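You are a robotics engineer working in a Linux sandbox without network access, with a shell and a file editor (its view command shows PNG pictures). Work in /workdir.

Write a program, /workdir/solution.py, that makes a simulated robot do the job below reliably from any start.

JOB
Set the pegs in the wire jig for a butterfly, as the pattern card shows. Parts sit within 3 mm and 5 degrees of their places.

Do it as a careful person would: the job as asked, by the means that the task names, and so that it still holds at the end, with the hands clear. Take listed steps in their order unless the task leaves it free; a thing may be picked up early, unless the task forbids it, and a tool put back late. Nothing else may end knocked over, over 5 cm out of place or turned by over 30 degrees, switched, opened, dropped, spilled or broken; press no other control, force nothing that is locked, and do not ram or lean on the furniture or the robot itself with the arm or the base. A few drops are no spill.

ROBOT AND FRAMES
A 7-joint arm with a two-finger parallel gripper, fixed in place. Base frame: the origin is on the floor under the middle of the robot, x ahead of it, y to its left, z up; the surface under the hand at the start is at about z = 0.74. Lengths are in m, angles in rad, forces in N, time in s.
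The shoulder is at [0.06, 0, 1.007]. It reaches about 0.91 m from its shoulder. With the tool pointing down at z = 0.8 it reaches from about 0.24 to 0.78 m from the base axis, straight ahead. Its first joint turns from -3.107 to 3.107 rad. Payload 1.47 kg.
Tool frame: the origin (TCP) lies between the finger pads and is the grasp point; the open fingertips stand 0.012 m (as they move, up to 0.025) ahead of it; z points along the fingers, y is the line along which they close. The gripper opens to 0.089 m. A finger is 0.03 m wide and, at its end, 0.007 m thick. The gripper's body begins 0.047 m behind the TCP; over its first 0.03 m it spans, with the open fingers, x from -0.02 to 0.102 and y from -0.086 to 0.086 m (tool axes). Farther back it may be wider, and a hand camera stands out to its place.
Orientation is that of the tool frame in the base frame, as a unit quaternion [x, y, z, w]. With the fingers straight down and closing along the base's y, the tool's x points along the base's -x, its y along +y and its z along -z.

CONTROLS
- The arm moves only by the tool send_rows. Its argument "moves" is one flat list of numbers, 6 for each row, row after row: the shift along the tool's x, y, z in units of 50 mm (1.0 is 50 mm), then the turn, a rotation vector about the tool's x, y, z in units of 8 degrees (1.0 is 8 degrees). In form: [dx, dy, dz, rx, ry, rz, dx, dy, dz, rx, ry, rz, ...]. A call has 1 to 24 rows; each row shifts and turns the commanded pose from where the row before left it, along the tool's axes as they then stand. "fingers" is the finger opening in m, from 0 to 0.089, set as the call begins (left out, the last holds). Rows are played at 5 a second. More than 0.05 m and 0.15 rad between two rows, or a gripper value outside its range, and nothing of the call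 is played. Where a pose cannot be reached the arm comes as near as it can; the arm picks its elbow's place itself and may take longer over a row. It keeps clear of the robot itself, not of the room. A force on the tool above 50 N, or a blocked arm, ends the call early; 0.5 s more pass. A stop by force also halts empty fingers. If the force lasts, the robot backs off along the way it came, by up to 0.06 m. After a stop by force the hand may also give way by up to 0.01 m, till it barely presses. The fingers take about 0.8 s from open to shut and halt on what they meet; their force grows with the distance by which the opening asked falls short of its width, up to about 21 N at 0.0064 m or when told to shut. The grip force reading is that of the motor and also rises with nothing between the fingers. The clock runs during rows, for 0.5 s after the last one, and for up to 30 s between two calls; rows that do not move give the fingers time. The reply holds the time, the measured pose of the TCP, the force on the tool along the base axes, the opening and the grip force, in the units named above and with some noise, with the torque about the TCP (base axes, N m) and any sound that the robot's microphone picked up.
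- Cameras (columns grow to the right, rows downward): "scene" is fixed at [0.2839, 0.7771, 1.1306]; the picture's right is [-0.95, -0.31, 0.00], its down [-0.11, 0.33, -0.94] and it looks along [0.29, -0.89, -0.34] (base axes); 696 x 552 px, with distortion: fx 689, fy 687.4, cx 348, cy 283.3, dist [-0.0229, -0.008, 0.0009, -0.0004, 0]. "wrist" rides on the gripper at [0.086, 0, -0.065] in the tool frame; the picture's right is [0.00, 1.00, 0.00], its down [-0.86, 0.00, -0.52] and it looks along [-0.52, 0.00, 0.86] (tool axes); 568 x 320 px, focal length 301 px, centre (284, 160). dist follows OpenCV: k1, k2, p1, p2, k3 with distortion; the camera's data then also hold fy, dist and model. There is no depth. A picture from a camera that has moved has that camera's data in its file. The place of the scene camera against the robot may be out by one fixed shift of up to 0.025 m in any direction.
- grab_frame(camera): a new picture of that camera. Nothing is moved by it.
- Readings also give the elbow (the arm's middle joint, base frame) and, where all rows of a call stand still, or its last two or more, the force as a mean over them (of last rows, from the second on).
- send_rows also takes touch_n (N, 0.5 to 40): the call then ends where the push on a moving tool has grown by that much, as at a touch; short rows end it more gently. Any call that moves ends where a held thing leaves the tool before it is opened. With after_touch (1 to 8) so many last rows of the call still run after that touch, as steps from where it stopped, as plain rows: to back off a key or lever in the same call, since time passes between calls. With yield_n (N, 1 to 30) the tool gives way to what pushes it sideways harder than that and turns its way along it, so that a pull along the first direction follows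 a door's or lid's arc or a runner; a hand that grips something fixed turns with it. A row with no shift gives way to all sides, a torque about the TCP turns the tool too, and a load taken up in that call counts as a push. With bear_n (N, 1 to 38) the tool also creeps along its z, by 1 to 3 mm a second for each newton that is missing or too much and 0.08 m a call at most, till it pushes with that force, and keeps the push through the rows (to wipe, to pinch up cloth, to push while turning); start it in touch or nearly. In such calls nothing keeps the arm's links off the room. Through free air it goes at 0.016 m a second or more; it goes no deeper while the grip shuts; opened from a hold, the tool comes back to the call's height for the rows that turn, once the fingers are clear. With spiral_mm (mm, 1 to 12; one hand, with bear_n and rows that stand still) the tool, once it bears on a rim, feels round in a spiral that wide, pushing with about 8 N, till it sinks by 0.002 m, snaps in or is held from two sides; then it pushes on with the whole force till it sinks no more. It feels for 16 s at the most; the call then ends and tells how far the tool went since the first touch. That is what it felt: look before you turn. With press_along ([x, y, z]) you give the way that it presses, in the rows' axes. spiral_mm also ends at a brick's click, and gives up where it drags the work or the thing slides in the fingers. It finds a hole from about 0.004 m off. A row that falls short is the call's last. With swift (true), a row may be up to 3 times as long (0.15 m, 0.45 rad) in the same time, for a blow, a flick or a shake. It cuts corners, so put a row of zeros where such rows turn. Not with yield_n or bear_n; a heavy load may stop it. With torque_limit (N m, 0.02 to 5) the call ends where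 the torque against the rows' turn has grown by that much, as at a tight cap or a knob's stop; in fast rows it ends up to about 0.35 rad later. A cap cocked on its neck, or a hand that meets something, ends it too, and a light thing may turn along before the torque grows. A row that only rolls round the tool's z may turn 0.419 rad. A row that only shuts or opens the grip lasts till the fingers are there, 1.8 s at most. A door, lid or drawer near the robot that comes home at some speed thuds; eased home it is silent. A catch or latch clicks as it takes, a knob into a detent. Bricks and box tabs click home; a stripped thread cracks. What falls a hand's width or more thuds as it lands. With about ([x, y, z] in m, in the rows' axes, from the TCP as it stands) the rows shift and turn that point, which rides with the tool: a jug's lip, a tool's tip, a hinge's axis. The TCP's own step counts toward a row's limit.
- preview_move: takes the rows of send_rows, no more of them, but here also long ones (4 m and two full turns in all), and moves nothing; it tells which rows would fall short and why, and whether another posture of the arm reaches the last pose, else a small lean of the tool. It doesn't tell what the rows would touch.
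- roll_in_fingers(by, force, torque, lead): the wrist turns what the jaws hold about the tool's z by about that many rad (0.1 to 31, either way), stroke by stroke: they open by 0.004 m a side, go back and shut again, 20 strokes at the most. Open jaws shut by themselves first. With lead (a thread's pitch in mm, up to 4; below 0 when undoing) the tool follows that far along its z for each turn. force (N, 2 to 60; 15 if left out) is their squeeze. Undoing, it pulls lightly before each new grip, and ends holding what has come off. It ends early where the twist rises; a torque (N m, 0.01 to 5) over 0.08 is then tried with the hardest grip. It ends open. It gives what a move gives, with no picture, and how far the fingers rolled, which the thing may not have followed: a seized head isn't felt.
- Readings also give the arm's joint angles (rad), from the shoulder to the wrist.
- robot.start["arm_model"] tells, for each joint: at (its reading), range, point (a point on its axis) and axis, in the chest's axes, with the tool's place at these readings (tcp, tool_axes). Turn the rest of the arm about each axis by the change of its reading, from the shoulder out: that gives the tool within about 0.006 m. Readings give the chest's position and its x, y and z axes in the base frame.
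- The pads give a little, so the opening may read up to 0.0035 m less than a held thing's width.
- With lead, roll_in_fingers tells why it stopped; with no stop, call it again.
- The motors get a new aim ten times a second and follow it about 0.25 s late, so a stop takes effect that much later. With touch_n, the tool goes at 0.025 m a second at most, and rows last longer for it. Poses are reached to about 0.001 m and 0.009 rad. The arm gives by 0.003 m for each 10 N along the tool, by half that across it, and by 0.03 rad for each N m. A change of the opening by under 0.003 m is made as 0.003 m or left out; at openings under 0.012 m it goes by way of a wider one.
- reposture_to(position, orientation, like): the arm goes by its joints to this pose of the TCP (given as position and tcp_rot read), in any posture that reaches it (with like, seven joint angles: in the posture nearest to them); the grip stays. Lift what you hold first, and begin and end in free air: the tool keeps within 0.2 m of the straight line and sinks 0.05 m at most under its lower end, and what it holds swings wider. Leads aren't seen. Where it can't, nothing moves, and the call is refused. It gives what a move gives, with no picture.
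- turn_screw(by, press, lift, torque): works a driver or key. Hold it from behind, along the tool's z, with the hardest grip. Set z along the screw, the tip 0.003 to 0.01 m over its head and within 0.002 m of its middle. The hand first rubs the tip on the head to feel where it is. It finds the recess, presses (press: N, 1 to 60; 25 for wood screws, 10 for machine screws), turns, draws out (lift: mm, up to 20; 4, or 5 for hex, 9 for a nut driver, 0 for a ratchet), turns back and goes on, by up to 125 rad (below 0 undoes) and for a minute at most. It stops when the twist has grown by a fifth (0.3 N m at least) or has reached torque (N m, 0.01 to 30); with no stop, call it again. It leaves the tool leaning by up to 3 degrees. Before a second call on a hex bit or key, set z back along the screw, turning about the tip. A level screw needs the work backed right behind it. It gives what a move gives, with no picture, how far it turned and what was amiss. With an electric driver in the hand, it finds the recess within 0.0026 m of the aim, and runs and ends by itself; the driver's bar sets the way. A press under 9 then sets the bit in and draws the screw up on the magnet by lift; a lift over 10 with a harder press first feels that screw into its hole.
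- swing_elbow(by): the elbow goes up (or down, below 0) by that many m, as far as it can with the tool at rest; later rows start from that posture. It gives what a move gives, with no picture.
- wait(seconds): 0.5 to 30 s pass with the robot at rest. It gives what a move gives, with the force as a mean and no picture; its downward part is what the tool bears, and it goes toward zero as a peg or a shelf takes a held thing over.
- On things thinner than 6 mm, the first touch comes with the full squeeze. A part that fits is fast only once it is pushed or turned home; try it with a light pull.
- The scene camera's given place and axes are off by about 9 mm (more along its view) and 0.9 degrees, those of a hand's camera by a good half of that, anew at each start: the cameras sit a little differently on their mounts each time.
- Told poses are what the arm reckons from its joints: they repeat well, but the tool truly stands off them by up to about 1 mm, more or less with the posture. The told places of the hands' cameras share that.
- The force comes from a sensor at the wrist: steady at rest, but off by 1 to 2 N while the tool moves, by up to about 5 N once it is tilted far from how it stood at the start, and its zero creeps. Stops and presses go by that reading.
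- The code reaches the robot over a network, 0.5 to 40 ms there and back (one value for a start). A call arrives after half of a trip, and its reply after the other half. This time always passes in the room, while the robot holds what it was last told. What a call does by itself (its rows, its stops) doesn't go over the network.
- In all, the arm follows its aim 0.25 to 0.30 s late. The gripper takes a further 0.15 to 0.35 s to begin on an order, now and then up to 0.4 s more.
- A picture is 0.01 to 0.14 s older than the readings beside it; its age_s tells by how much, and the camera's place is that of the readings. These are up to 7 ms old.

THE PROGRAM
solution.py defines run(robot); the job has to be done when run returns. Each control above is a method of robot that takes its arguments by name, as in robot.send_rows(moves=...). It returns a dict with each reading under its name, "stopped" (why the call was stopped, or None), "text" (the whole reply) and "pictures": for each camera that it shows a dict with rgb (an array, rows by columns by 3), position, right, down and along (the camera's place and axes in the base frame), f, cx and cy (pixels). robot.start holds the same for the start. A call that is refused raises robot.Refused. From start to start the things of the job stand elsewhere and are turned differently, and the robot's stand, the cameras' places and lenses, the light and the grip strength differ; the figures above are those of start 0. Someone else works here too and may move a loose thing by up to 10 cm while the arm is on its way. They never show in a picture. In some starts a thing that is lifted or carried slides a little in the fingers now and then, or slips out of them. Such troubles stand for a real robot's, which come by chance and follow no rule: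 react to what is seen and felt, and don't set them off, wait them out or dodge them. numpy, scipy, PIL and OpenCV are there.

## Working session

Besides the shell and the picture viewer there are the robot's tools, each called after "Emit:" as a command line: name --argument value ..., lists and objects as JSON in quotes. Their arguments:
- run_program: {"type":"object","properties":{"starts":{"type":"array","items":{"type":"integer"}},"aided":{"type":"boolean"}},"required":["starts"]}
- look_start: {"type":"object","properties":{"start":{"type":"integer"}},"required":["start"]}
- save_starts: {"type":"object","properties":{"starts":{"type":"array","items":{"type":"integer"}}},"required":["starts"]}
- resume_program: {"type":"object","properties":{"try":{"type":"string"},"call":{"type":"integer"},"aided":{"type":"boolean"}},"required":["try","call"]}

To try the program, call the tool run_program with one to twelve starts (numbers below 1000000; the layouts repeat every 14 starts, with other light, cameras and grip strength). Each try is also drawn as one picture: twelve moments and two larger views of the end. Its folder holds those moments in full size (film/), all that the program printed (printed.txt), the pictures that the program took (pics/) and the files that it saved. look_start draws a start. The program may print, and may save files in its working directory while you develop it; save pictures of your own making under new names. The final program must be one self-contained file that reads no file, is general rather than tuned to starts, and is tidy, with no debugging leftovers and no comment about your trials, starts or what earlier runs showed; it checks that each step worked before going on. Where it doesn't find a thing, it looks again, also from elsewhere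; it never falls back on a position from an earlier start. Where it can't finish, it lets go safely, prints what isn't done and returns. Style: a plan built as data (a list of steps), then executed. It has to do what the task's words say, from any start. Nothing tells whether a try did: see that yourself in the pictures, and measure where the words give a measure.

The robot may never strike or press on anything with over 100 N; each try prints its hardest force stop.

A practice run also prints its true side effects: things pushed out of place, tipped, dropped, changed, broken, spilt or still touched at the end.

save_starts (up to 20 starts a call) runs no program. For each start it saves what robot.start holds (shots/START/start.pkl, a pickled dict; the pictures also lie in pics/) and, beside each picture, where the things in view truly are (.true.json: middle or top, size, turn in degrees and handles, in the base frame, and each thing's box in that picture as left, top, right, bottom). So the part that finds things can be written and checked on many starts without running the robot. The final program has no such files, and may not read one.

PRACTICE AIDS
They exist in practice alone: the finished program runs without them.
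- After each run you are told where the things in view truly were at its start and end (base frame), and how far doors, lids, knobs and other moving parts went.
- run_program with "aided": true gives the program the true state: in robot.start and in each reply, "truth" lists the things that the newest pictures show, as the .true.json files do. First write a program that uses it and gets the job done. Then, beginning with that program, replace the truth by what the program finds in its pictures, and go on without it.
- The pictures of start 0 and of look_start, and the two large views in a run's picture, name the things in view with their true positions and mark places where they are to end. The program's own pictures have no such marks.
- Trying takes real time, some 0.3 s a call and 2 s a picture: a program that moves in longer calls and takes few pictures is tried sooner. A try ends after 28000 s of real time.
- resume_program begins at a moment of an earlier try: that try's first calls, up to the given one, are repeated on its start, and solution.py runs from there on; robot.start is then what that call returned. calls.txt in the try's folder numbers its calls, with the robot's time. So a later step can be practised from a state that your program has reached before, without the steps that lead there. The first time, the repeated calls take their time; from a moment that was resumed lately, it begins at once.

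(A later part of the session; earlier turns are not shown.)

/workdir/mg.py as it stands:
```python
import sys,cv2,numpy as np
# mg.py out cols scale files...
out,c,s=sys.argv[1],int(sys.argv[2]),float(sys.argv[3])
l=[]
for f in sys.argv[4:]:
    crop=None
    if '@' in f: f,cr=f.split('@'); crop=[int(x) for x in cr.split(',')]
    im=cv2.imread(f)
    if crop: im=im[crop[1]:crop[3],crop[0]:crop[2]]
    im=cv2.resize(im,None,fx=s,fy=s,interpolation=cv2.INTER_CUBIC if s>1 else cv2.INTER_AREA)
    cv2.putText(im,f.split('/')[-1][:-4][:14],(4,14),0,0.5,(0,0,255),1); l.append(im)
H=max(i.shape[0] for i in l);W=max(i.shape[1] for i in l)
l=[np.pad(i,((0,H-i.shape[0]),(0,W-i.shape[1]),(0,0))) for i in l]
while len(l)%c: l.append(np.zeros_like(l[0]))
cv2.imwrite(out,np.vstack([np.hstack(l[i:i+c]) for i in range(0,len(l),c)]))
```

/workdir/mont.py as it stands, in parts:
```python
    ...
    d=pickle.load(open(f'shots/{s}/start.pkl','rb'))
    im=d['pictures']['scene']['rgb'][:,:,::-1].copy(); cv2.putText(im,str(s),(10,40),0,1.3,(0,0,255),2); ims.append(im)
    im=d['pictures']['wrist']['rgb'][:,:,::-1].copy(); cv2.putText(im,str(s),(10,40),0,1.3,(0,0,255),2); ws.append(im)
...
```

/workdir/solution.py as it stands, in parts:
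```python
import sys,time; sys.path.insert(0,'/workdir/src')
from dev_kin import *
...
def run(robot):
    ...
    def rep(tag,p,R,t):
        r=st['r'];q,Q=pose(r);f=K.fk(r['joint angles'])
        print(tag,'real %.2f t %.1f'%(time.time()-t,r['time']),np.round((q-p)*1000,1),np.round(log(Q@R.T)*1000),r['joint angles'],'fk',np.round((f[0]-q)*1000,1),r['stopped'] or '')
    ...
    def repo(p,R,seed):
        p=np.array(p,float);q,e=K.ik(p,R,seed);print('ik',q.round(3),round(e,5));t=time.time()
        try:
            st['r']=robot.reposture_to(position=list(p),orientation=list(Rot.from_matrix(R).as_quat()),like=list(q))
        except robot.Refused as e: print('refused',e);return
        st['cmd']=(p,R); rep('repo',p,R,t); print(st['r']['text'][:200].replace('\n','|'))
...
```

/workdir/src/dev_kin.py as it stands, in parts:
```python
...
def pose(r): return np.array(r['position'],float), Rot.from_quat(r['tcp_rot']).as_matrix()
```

View /workdir/v/a.png

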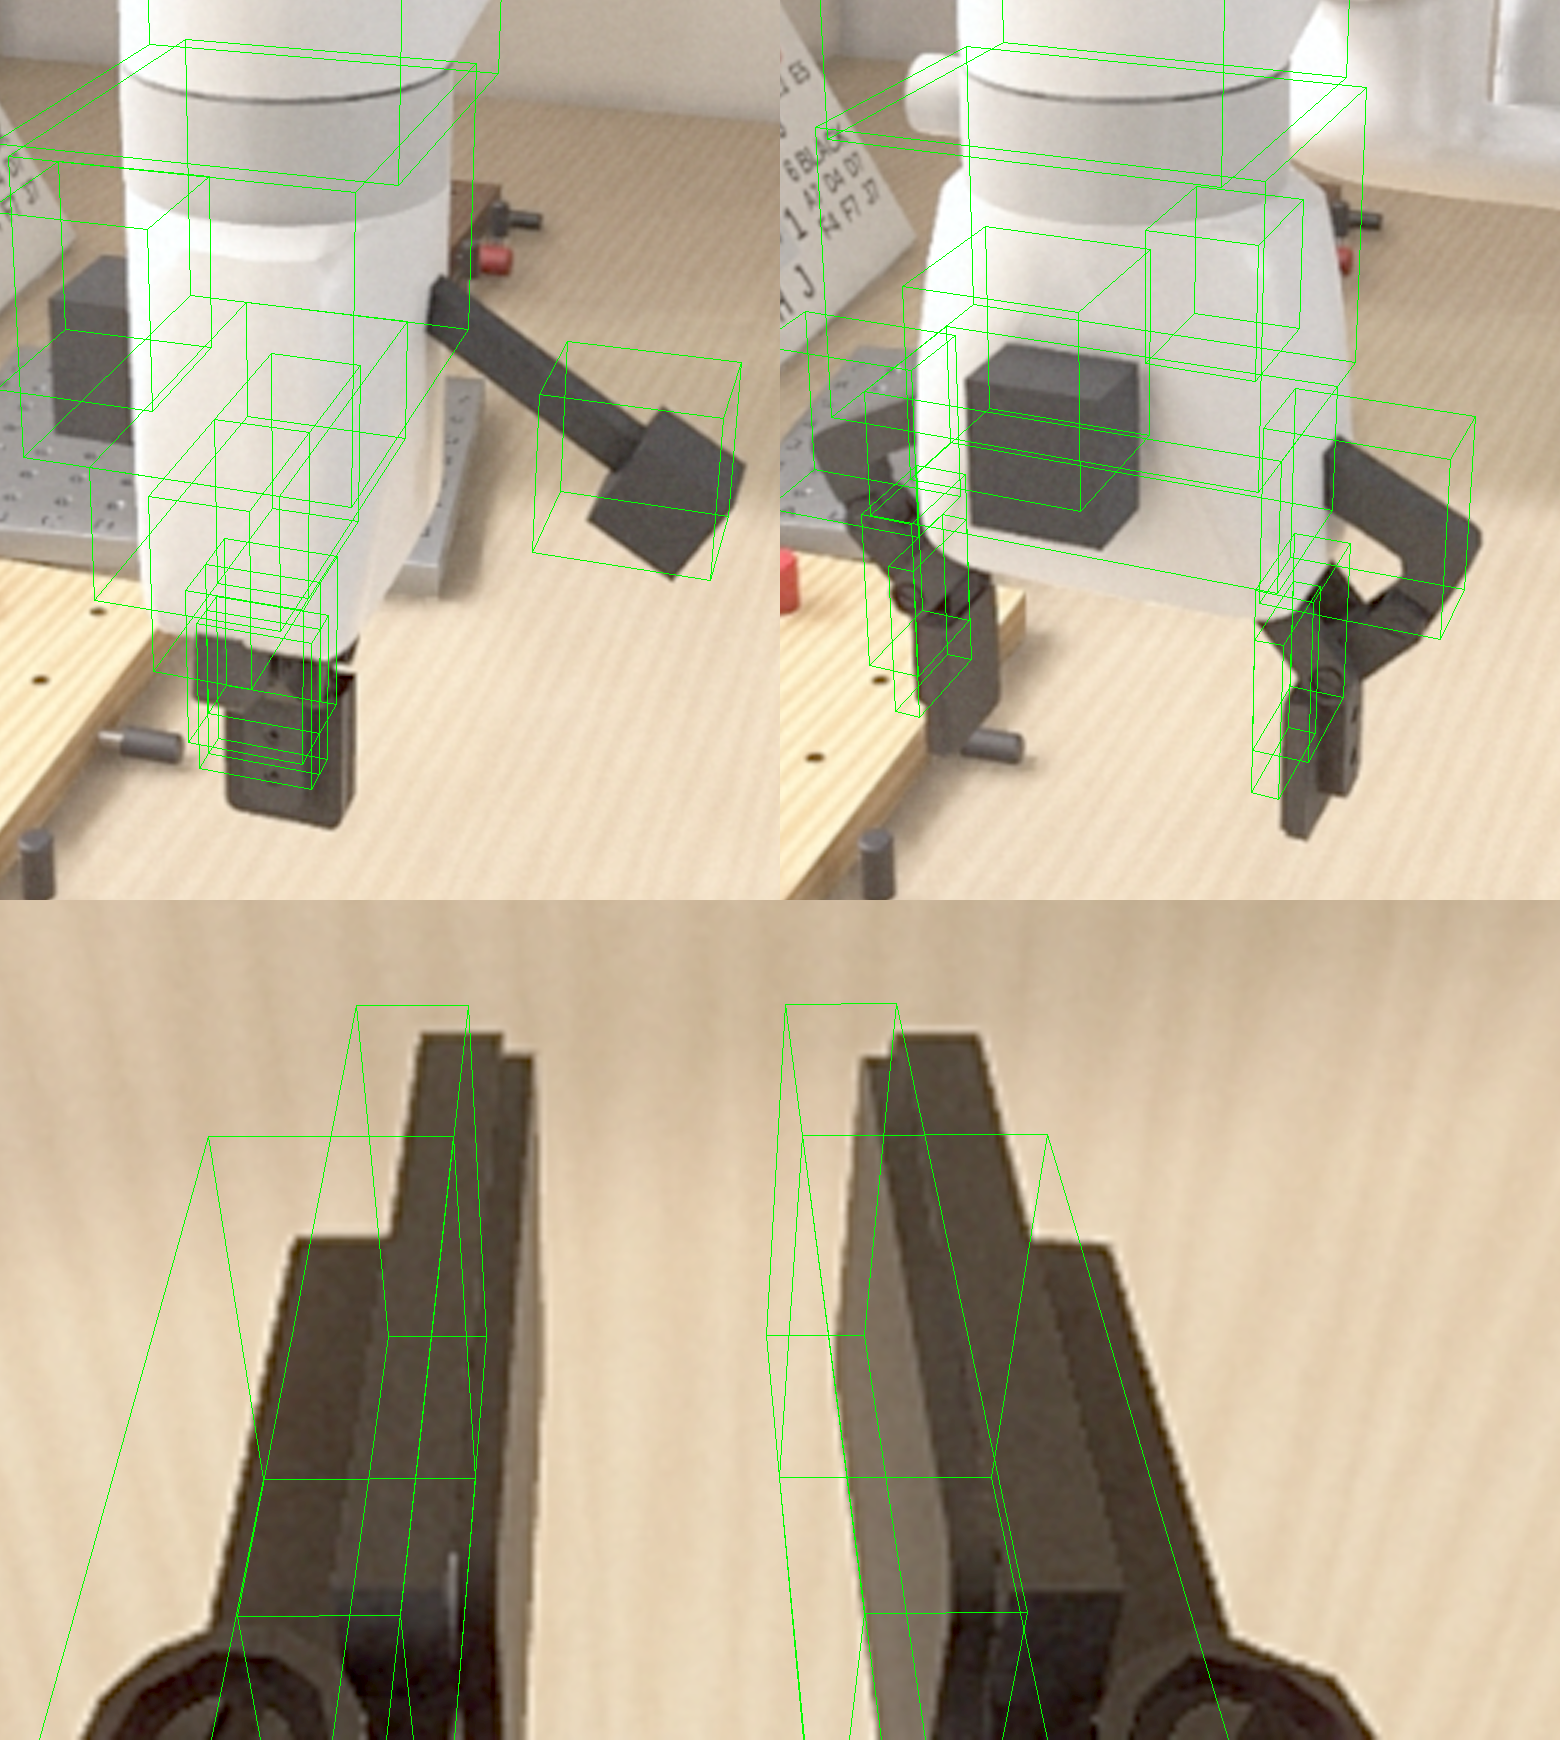

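```bash
cd /workdir; cat > src/a_base.py <<'E'
"""Set the pegs in the wire jig as the pattern card shows.

All lengths are in metres and all angles in radians, in the robot's base frame unless said otherwise.
"""
import time
from dataclasses import dataclass, field, replace

import cv2
import numpy as np
from scipy import ndimage
from scipy.optimize import least_squares
from scipy.spatial.transform import Rotation

MM = 0.001
DEG = np.pi / 180
UP = np.array([0.0, 0.0, 1.0])
TOOL_DOWN = np.diag([-1.0, 1.0, -1.0])

TABLE_Z = 0.74
HEAD_RADIUS = {"yellow": 18 * MM, "blue": 12.5 * MM, "red": 8 * MM, "black": 5.5 * MM}
HEAD_LENGTH = 20 * MM
PIN_LENGTH = 10 * MM
PIN_RADIUS = 3 * MM

COLUMNS = "ABCDEFGHJ"
ROWS = 7
PITCH = 22 * MM
HOLE_RADIUS = 3.5 * MM
JIG_SIZE = np.array([230, 186, 16]) * MM
GRID = np.array([(i - 4, j - 3) for j in range(ROWS) for i in range(len(COLUMNS))], float)
HOLE_NAMES = [f"{column}{j + 1}" for j in range(ROWS) for column in COLUMNS]

BLOCK_SIZE = np.array([200, 110, 18]) * MM
BLOCK_HOLES = np.array([(-75, -30), (-25, -30), (25, -30), (75, -30), (-60, 28), (0, 28), (60, 28)]) * MM

FULL_OPENING = 0.089


class Trouble(Exception):
    """A step did not work out."""


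# ---------------------------------------------------------------- geometry

def unit(v):
    return v / np.maximum(np.linalg.norm(v, axis=-1, keepdims=True), 1e-12)


def turn(vector):
    return Rotation.from_rotvec(vector).as_matrix()


def turn_vector(matrix):
    return Rotation.from_matrix(matrix).as_rotvec()


def heading(angle):
    return np.array([np.cos(angle), np.sin(angle), 0.0])


def wrap(angle):
    return (angle + np.pi) % (2 * np.pi) - np.pi


def angle_between(a, b):
    return np.arccos(np.clip(np.dot(a, b), -1, 1))


def across(axis):
    """Two unit vectors at right angles to an axis and to each other; the first is level."""
    side = np.cross(UP, axis)
    side = unit(side) if np.linalg.norm(side) > 1e-6 else np.array([0.0, 1.0, 0.0])
    return side, np.cross(axis, side)


@dataclass
class Pose:
    p: np.ndarray
    R: np.ndarray

    def __matmul__(self, other):
        return Pose(self.p + self.R @ other.p, self.R @ other.R)

    def inverse(self):
        return Pose(-self.R.T @ self.p, self.R.T)

    def outward(self, points):
        """Points of this frame in the frame around it."""
        return points @ self.R.T + self.p

    def inward(self, points):
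        """Points of the frame around it in this frame."""
        return (points - self.p) @ self.R

    def shifted(self, by):
        return Pose(self.p + by, self.R)

    @property
    def yaw(self):
        return np.arctan2(self.R[1, 0], self.R[0, 0])


def level_pose(x, y, z, yaw):
    return Pose(np.array([x, y, z], float), turn(UP * yaw))


def nudge(six):
    """The pose given by a shift and a rotation vector."""
    return Pose(np.asarray(six[:3], float), turn(six[3:6]))


def tool_axes(yaw, lean=0.0):
    """Fingers down with the camera looking along yaw; a positive lean points them forward."""
    return turn(UP * yaw) @ turn([0, -lean, 0]) @ TOOL_DOWN


def box_corners(low, high):
    return np.array([(x, y, z) for x in (low[0], high[0]) for y in (low[1], high[1]) for z in (low[2], high[2])])


def box_distance(points, low, high):
    """Signed distance from a box that is square to the points' axes."""
    over = np.maximum(np.asarray(low) - points, points - np.asarray(high))
    return np.linalg.norm(np.maximum(over, 0), axis=-1) + np.minimum(over.max(axis=-1), 0)


# ---------------------------------------------------------------- the hand and the arm

def fingertip(opening):
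    """How far the fingertips stand ahead of the TCP; they swing on a linkage."""
    return np.sqrt(0.055 ** 2 - (opening / 2 - 0.009) ** 2) - 0.0295


def finger_boxes(opening):
    """Blade, root and linkage of both fingers as (low, high) corners in the tool frame."""
    tip, boxes = fingertip(opening), []
    for half_width, thickness, back, front in ((15, 7, 42, 0), (15, 13, 55, 16), (12, 43, 95, 50)):
        for side in (1, -1):
            y = sorted((side * opening / 2, side * (opening / 2 + thickness * MM)))
            boxes.append(((-half_width * MM, y[0], tip - back * MM), (half_width * MM, y[1], tip - front * MM)))
    return boxes


BODY_BOXES = [
    ((-0.022, -0.052, -0.080), (0.022, 0.052, -0.047)),
    ((-0.038, -0.052, -0.150), (0.038, 0.052, -0.080)),
    ((-0.053, -0.020, -0.115), (-0.020, 0.020, -0.072)),
    ((0.070, -0.016, -0.095), (0.106, 0.016, -0.054)),
    ((-0.042, -0.042, -0.290), (0.042, 0.042, -0.150)),
]


class Kinematics:
    """Forward and inverse kinematics for many poses at once, with the elbow kept up."""

    LAST_JOINT_LIMIT = 2.88

    def __init__(self, start):
        model, chest = start["arm_model"], np.array(start["chest position"])
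        self.at = np.array(model["at"])
        self.limits = np.array(model["range"])
        self.points = np.array(model["point"]) + chest
        self.axes = unit(np.array(model["axis"]))
        self.tool = Pose(np.array(model["tcp"]) + chest, turn(turn_vector(np.array(model["tool_axes"]).T)))

    def forward(self, q):
        """TCP positions, tool axes, and each joint's point and axis, for rows of joint angles."""
        R, p, points, axes = np.tile(np.eye(3), (len(q), 1, 1)), np.zeros((len(q), 3)), [], []
        for i in range(7):
            points.append(R @ self.points[i] + p)
            axes.append(R @ self.axes[i])
            R = R @ turn(np.outer(q[:, i] - self.at[i], self.axes[i]))
            p = points[-1] - R @ self.points[i]
        return R @ self.tool.p + p, R @ self.tool.R, np.stack(points, 1), np.stack(axes, 1)

    def solve(self, poses):
        """Joint angles for each pose, and whether they reach it well inside the joints' limits."""
        p, R = np.array([pose.p for pose in poses]), np.array([pose.R for pose in poses])
        offset = p - self.points[0]
        q = np.tile([0.0, 0.35, 0.0, 1.9, 0.0, 0.9, 0.0], (len(p), 1))
        q[:, 0] = np.arctan2(offset[:, 1], offset[:, 0])
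        miss = Rotation.from_matrix(self.forward(q)[1].transpose(0, 2, 1) @ R).as_quat()
        q[:, 6] = 2 * np.arctan2(miss[:, 2], miss[:, 3])
        for step in range(40):
            q[:, 6] = wrap(q[:, 6])
            now_p, now_R, points, axes = self.forward(q)
            error = np.hstack([p - now_p, 0.3 * turn_vector(R @ now_R.transpose(0, 2, 1))])
            J = np.concatenate([np.cross(axes, now_p[:, None] - points), 0.3 * axes], 2)
            inverse = J @ np.linalg.inv(J.transpose(0, 2, 1) @ J + (1e-3 if step < 10 else 2e-5) * np.eye(6))
            wish = np.zeros_like(q)
            if step < 32:
                wish[:, 2] = -0.5 * q[:, 2]
                if step >= 12:
                    wish[:, 6] = -4 * np.sign(q[:, 6]) * np.maximum(np.abs(q[:, 6]) - 2.7, 0)
            error_left = error - np.einsum("nj,njk->nk", wish, J)
            change = wish + np.einsum("njk,nk->nj", inverse, error_left)
            q += change * np.minimum(1, 0.35 / np.abs(change).max(axis=1, keepdims=True))
        inside = ((q > self.limits[:, 0] + 0.15) & (q < self.limits[:, 1] - 0.15)).all(axis=1)
        easy = (np.abs(q[:, 6]) < self.LAST_JOINT_LIMIT) & (np.abs(q[:, 2]) < 0.8) & (q[:, 3] > 0.68)
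        return q, inside & easy & (np.abs(q[:, 4]) < 2.2) & (np.linalg.norm(error, axis=1) < 5e-4)
E
cat > src/dev_collect.py <<'E'
import sys,time,pickle; sys.path.insert(0,'/workdir/src')
from a_base import *
def run(robot):
    K=Kinematics(robot.start); st={'r':robot.start}
    c=robot.start['pictures']['wrist']
    mount=Pose(np.array(robot.start['position']),K.tool.R).inverse()@Pose(np.array(c['position']),np.array([c['right'],c['down'],c['along']]).T)
    shots=[]
    things={}
    def note(r):
        for t in r.get('truth',[]): things[(t['name'],tuple(t['centre']))]=t
    note(robot.start)
    def go(P,q):
        now=np.array(st['r']['joint angles'])
        path=K.forward(np.linspace(now,q,15))[0]
        if path[:,2].min()<0.80:
            print('low path',path[:,2].min()); st['r']=robot.send_rows(moves=[0,0,-1,0,0,0])
        st['r']=robot.reposture_to(position=list(P.p),orientation=list(Rotation.from_matrix(P.R).as_quat()),like=list(q))
    def shot(tag):
        time.sleep(0.25); r=robot.grab_frame(camera='wrist'); note(r)
        shots.append(dict(tag=tag,pic=r['pictures']['wrist'],truth=r['truth'],w=st['r']['gripper_width'],q=st['r']['joint angles']))
    def look(tag,X,d,opts):
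        Ps=[]
        for yaw,lean in opts:
            R=tool_axes(yaw*DEG,lean*DEG); ray=R@mount.R@unit(np.array([0,-0.12,1]))
            Ps.append(Pose(np.array(X)-d*ray-R@mount.p,R))
        q,ok=K.solve(Ps)
        if not ok.any(): print('none',tag); return
        i=int(np.argmax(ok)); go(Ps[i],q[i]); shot(tag)
        print(tag,opts[i],Ps[i].p.round(3),np.round(st['r']['joint angles'],2),np.abs(q[i]-st['r']['joint angles']).max().round(2),st['r']['stopped'] or '')
    def near(y,ls=(0,10,20)): return [(y+dy,l) for l in ls for dy in (0,15,-15,30,-30)]
    look('over',[0.60,0.03,0.74],0.42,near(-20,(0,)))
    jig=[t for t in things.values() if t['name']=='wire jig'][0]; J=np.array(jig['centre'])+[0,0,0.008]
    look('card',J+[0.22,0,0.10],0.45,near(-20,(35,)))
    look('jig',J,0.26,near(-20))
    look('jig',J,0.17,near(-20,(15,25)))
    look('jig',J,0.22,near(-80,(-10,0)))
    look('jig',J,0.17,near(-130,(0,-10)))
    look('jig',J,0.22,near(80,(0,10)))
    look('jig',J,0.15,near(30,(0,10)))
    for side in (1,-1):
        B=np.array([J[0]+0.0,J[1]+side*0.27,0.75])
        az=np.degrees(np.arctan2(B[1],B[0]-0.06))
        look('side',B,0.36,near(az-20*side))
        bl=[t for t in things.values() if 'block' in t['name'] and (t['centre'][1]-J[1])*side>0]
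        if bl: B=np.array(bl[0]['centre'])
        look('block',B,0.27,near(-20*side if side>0 else 10,(-10,0,10)))
        look('block',B+[0,0.03*side,0],0.27,near(90*side,(-10,0,10)))
        look('block',B-[0,0.03*side,0],0.27,near(-60*side,(-10,0,10)))
        pegs=sorted([t for t in things.values() if 'jig peg' in t['name'] and (t['centre'][1]-J[1])*side>0],key=lambda t:t['centre'][1])
        for k,t in enumerate(pegs):
            X=np.array(t['centre']); az=np.degrees(np.arctan2(X[1],X[0]-0.06))
            look('peg',X,0.135,near(az-side*(25 if k%2 else 70),(0,10,20,30)))
    pickle.dump(dict(shots=shots,mount=(mount.p,mount.R),things=list(things.values()),start={k:v for k,v in robot.start.items() if k!='pictures'}),open('data.pkl','wb'))
    print([t for t in things.values() if 'peg' not in t['name'] or 'block' in t['name']])
E
cp src/dev_collect.py solution.py; python3 - <<'E'
import sys,pickle,time; sys.path.insert(0,'src')
from a_base import *
np.set_printoptions(suppress=True,linewidth=200,precision=2)
K=Kinematics(pickle.load(open('shots/0/start.pkl','rb')))
for r in (0.42,0.6,0.7,0.76,0.8,0.85):
  for lean in (0,15,30,-30,-60):
    P=[Pose(np.array([r,0,0.785]),tool_axes(y*DEG,lean*DEG)) for y in range(-180,180,5)]
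    t=time.time();q,ok=K.solve(P)
    print(r,'%4d'%lean,''.join('#' if o else '.' for o in ok),round(time.time()-t,2))
E
```

```text
0.42    0 ##################################.....################################# 0.02
0.42   15 ####################################.################################### 0.01
0.42   30 #################################.......################################ 0.01
0.42  -30 .##.##############################.....##############################.## 0.01
0.42  -60 ..........#####################################################......... 0.01
0.6    0 ######################################################################## 0.01
0.6   15 ######################################################################## 0.02
0.6   30 ######################################################################## 0.01
0.6  -30 ####################################.################################### 0.01
0.6  -60 ######.###################.....................###################.##### 0.01
0.7    0 ######################################################################## 0.01
0.7   15 ######################################################################## 0.01
0.7   30 ............#################################################........... 0.01
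0.7  -30 #########################.......................######################## 0.01
0.7  -60 ####################.................................################### 0.01
0.76    0 ####################################.################################### 0.01
0.76   15 ................#########################################............... 0.01
0.76   30 ..................#####################################................. 0.01
0.76  -30 ###################...................................################## 0.01
0.76  -60 ######.##########.......................................##########.##### 0.01
0.8    0 ........................................................................ 0.01
0.8   15 .......................###########################...................... 0.01
0.8   30 ......................#############################..................... 0.01
0.8  -30 ###############...........................................############## 0.01
0.8  -60 ######.########...........................................########.##### 0.01
0.85    0 ........................................................................ 0.01
0.85   15 ........................................................................ 0.01
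0.85   30 ...........................###################.......................... 0.01
0.85  -30 ##########.....................................................######### 0.01
0.85  -60 #####.######.................................................######.#### 0.01
```

Emit:
run_program --starts '[0]' --aided true

```text
start 0: the program ran to its end; ended at 86 s after 60 calls; force stops 0; side effects: none; picture: runs/005_start0/film.png
truly, at the start (base frame, m): wire jig middle [0.575, 0.012, 0.748], turned -172.0 degrees; yellow jig peg middle [0.654, 0.235, 0.755], turned -58.0 degrees; yellow jig peg middle [0.613, -0.392, 0.755], turned 173.0 degrees; blue jig peg middle [0.625, -0.158, 0.755], turned -51.0 degrees; blue jig peg middle [0.545, 0.357, 0.755], turned -50.0 degrees; red jig peg middle [0.649, 0.35, 0.755], turned 117.0 degrees; red jig peg middle [0.663, -0.276, 0.755], turned 52.0 degrees; red jig peg middle [0.616, 0.18, 0.763], turned -90.0 degrees; red jig peg middle [0.518, -0.274, 0.748], turned 87.0 degrees; black jig peg middle [0.513, 0.313, 0.755], turned 140.0 degrees; black jig peg middle [0.518, -0.241, 0.755], turned -126.0 degrees; black jig peg middle [0.518, 0.223, 0.745], turned 93.0 degrees; black jig peg middle [0.518, -0.354, 0.745], turned 89.0 degrees; black jig peg middle [0.661, 0.174, 0.755], turned 23.0 degrees; black jig peg middle [0.518, -0.311, 0.755], turned -21.0 degrees; pale peg block middle [0.588, 0.24, 0.749], turned -90.0 degrees
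truly, at the end (base frame, m): wire jig middle [0.575, 0.012, 0.748], turned -172.0 degrees; yellow jig peg middle [0.654, 0.235, 0.755], turned -58.0 degrees; yellow jig peg middle [0.613, -0.392, 0.755], turned 173.0 degrees; blue jig peg middle [0.625, -0.158, 0.755], turned -51.0 degrees; blue jig peg middle [0.545, 0.357, 0.755], turned -50.0 degrees; red jig peg middle [0.649, 0.35, 0.755], turned 117.0 degrees; red jig peg middle [0.616, 0.18, 0.763], turned -90.0 degrees; red jig peg middle [0.518, -0.274, 0.748], turned 87.0 degrees; black jig peg middle [0.513, 0.313, 0.755], turned 140.0 degrees; black jig peg middle [0.518, -0.241, 0.755], turned -126.0 degrees; black jig peg middle [0.518, 0.223, 0.745], turned 93.0 degrees; black jig peg middle [0.518, -0.354, 0.745], turned 89.0 degrees; black jig peg middle [0.661, 0.174, 0.755], turned 23.0 degrees; black jig peg middle [0.518, -0.311, 0.755], turned -21.0 degrees; dark peg block middle [0.588, -0.28, 0.749], turned -90.0 degrees; pattern card middle [0.834, -0.029, 0.873], turned -86.0 degrees
oat64(-53.85334642578141), 0) [0.679 0.15  0.814] [ 0.25  0.73 -0.02  1.44  0.02  0.97 -1.97] 0.02 
peg (np.float64(-7.061106137473242), 0) [0.646 0.176 0.822] [ 0.23  0.63  0.07  1.59 -0.05  0.92 -2.69] 0.04 
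peg (np.float64(-44.03856946997182), 0) [0.54  0.202 0.804] [ 0.4   0.39 -0.    2.03  0.    0.72 -1.98] 0.0 
peg (np.float64(-3.415114231060368), 0) [0.684 0.233 0.814] [ 0.35  0.85  0.02  1.24 -0.01  1.06 -2.72] 0.02 
peg (np.float64(-35.357495918236694), 0) [0.537 0.296 0.814] [ 0.55  0.49  0.01  1.85 -0.    0.8  -1.96] 0.01 
peg (np.float64(5.7199461759694366), 0) [0.679 0.353 0.814] [ 0.49  1.13  0.07  0.74 -0.06  1.28 -2.7 ] 0.03 
peg (np.float64(-33.643866746337004), 0) [0.57  0.34  0.814] [ 0.61  0.65 -0.02  1.58  0.02  0.92 -1.98] 0.02 
side (np.float64(-6.609535469003916), 0) [ 0.513 -0.251  1.014] [-0.34  0.13 -0.18  1.75  0.03  1.26  2.73] 0.14 
block (10, -10) [ 0.594 -0.279  0.932] [-0.42  0.62 -0.04  1.26 -0.08  1.41  2.53] 0.04 
block (-90, -10) [ 0.588 -0.316  0.932] [-0.61  0.62  0.02  1.26  0.14  1.36 -2.19] 0.02 
block (60, -10) [ 0.591 -0.245  0.932] [-0.33  0.43 -0.05  1.57 -0.17  1.17  1.79] 0.05 
peg (np.float64(34.66866866108363), 0) [ 0.638 -0.375  0.814] [-0.58  0.95 -0.    1.06  0.    1.14  1.96] 0.0 
peg (np.float64(-12.701360608259712), 0) [ 0.547 -0.361  0.804] [-0.57  0.64 -0.08  1.64  0.06  0.87  2.69] 0.05 
peg (np.float64(35.82195416701284), 0) [ 0.542 -0.293  0.814] [-0.56  0.5   0.02  1.83 -0.02  0.81  1.98] 0.02 
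peg (np.float64(0.405888147934899), 0) [ 0.693 -0.276  0.814] [-0.36  0.97 -0.1   1.03  0.09  1.15  2.68] 0.06 
peg (np.float64(39.10988838818355), 0) [ 0.541 -0.255  0.807] [-0.47  0.45 -0.02  1.93  0.01  0.76  1.96] 0.02 
peg (np.float64(-2.753384393414379), 0) [ 0.548 -0.242  0.814] [-0.38  0.44 -0.09  1.92  0.05  0.78  2.69] 0.05 
peg (np.float64(54.376562477678966), 0) [ 0.642 -0.134  0.814] [-0.24  0.6   0.02  1.66 -0.01  0.89  1.97] 0.02 
[{'name': 'wire jig', 'centre': [0.575, 0.012, 0.748], 'size': [0.23, 0.186, 0.016], 'yaw': -172.0, 'tilt': 0, 'foot_top_z': [0.74, 0.756]}, {'name': 'pale peg block', 'centre': [0.588, 0.24, 0.749], 'size': [0.2, 0.11, 0.018], 'yaw': -90.0, 'tilt': 0, 'foot_top_z': [0.74, 0.758]}, {'name': 'pattern card', 'centre': [0.834, -0.029, 0.873], 'size': [0.42, 0.193, 0.265], 'yaw': -86.0, 'tilt': 0, 'foot_top_z': [0.74, 1.005]}, {'name': 'dark peg block', 'centre': [0.588, -0.28, 0.749], 'size': [0.2, 0.11, 0.018], 'yaw': -90.0, 'tilt': 0, 'foot_top_z': [0.74, 0.758]}]
```

```bash
cd /workdir; ls runs/005_start0/pics/*wrist.png | wc -l; python3 mg.py v/a.png 3 1 $(ls runs/005_start0/pics/*wrist.png | sed -n '2,16p'); sed -i 's/^    print(\[t for/    0 and print([t for/; s/^        print(tag,opts/        0 and print(tag,opts/' src/dev_collect.py; cp src/dev_collect.py solution.py
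```

```text
31
```

View /workdir/v/a.png

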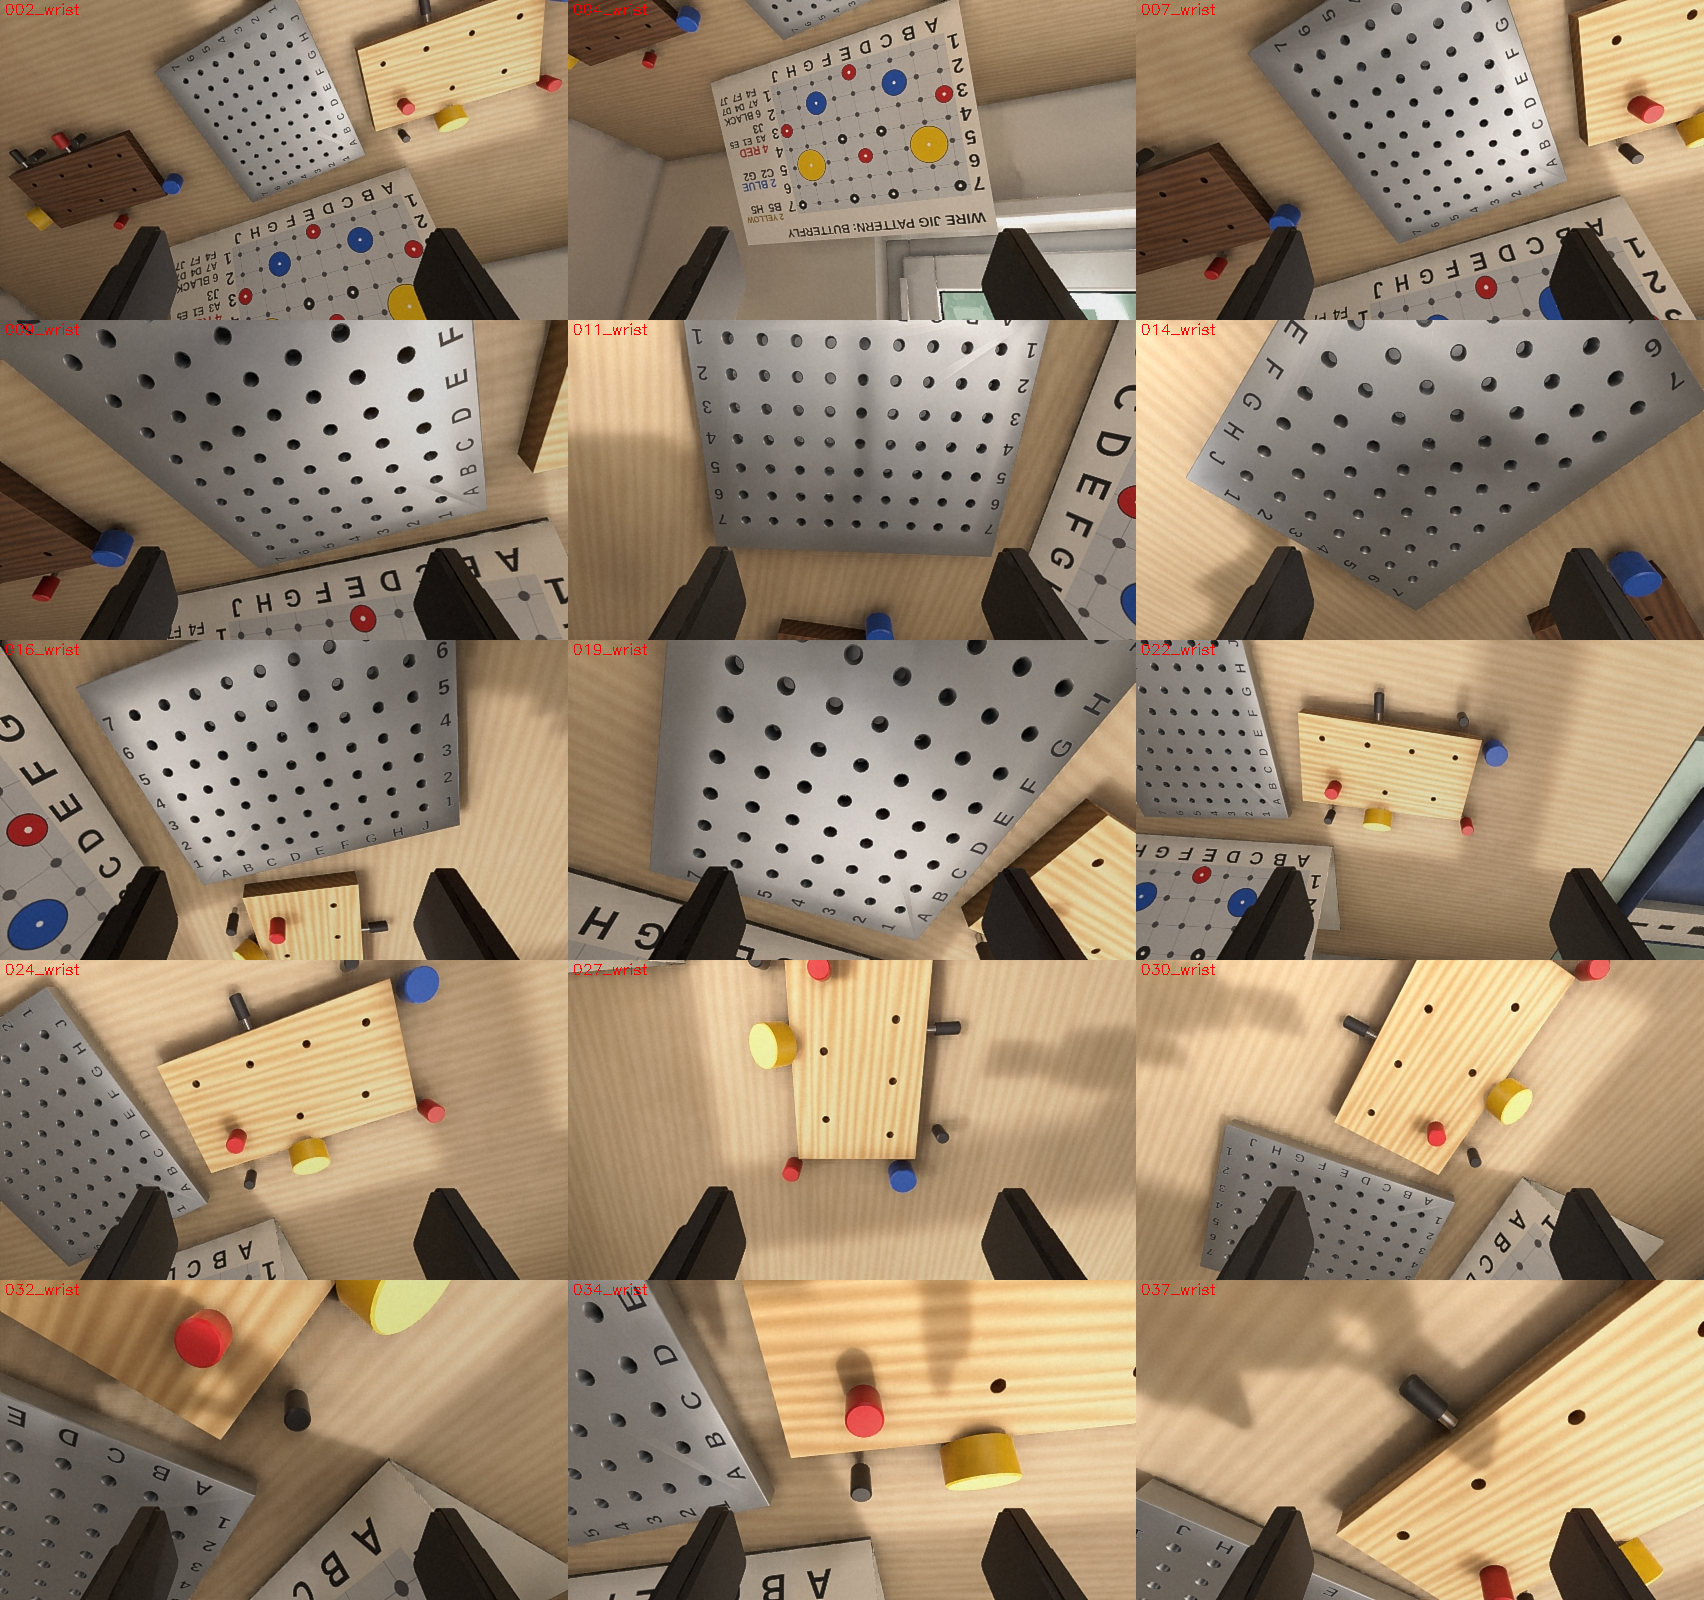

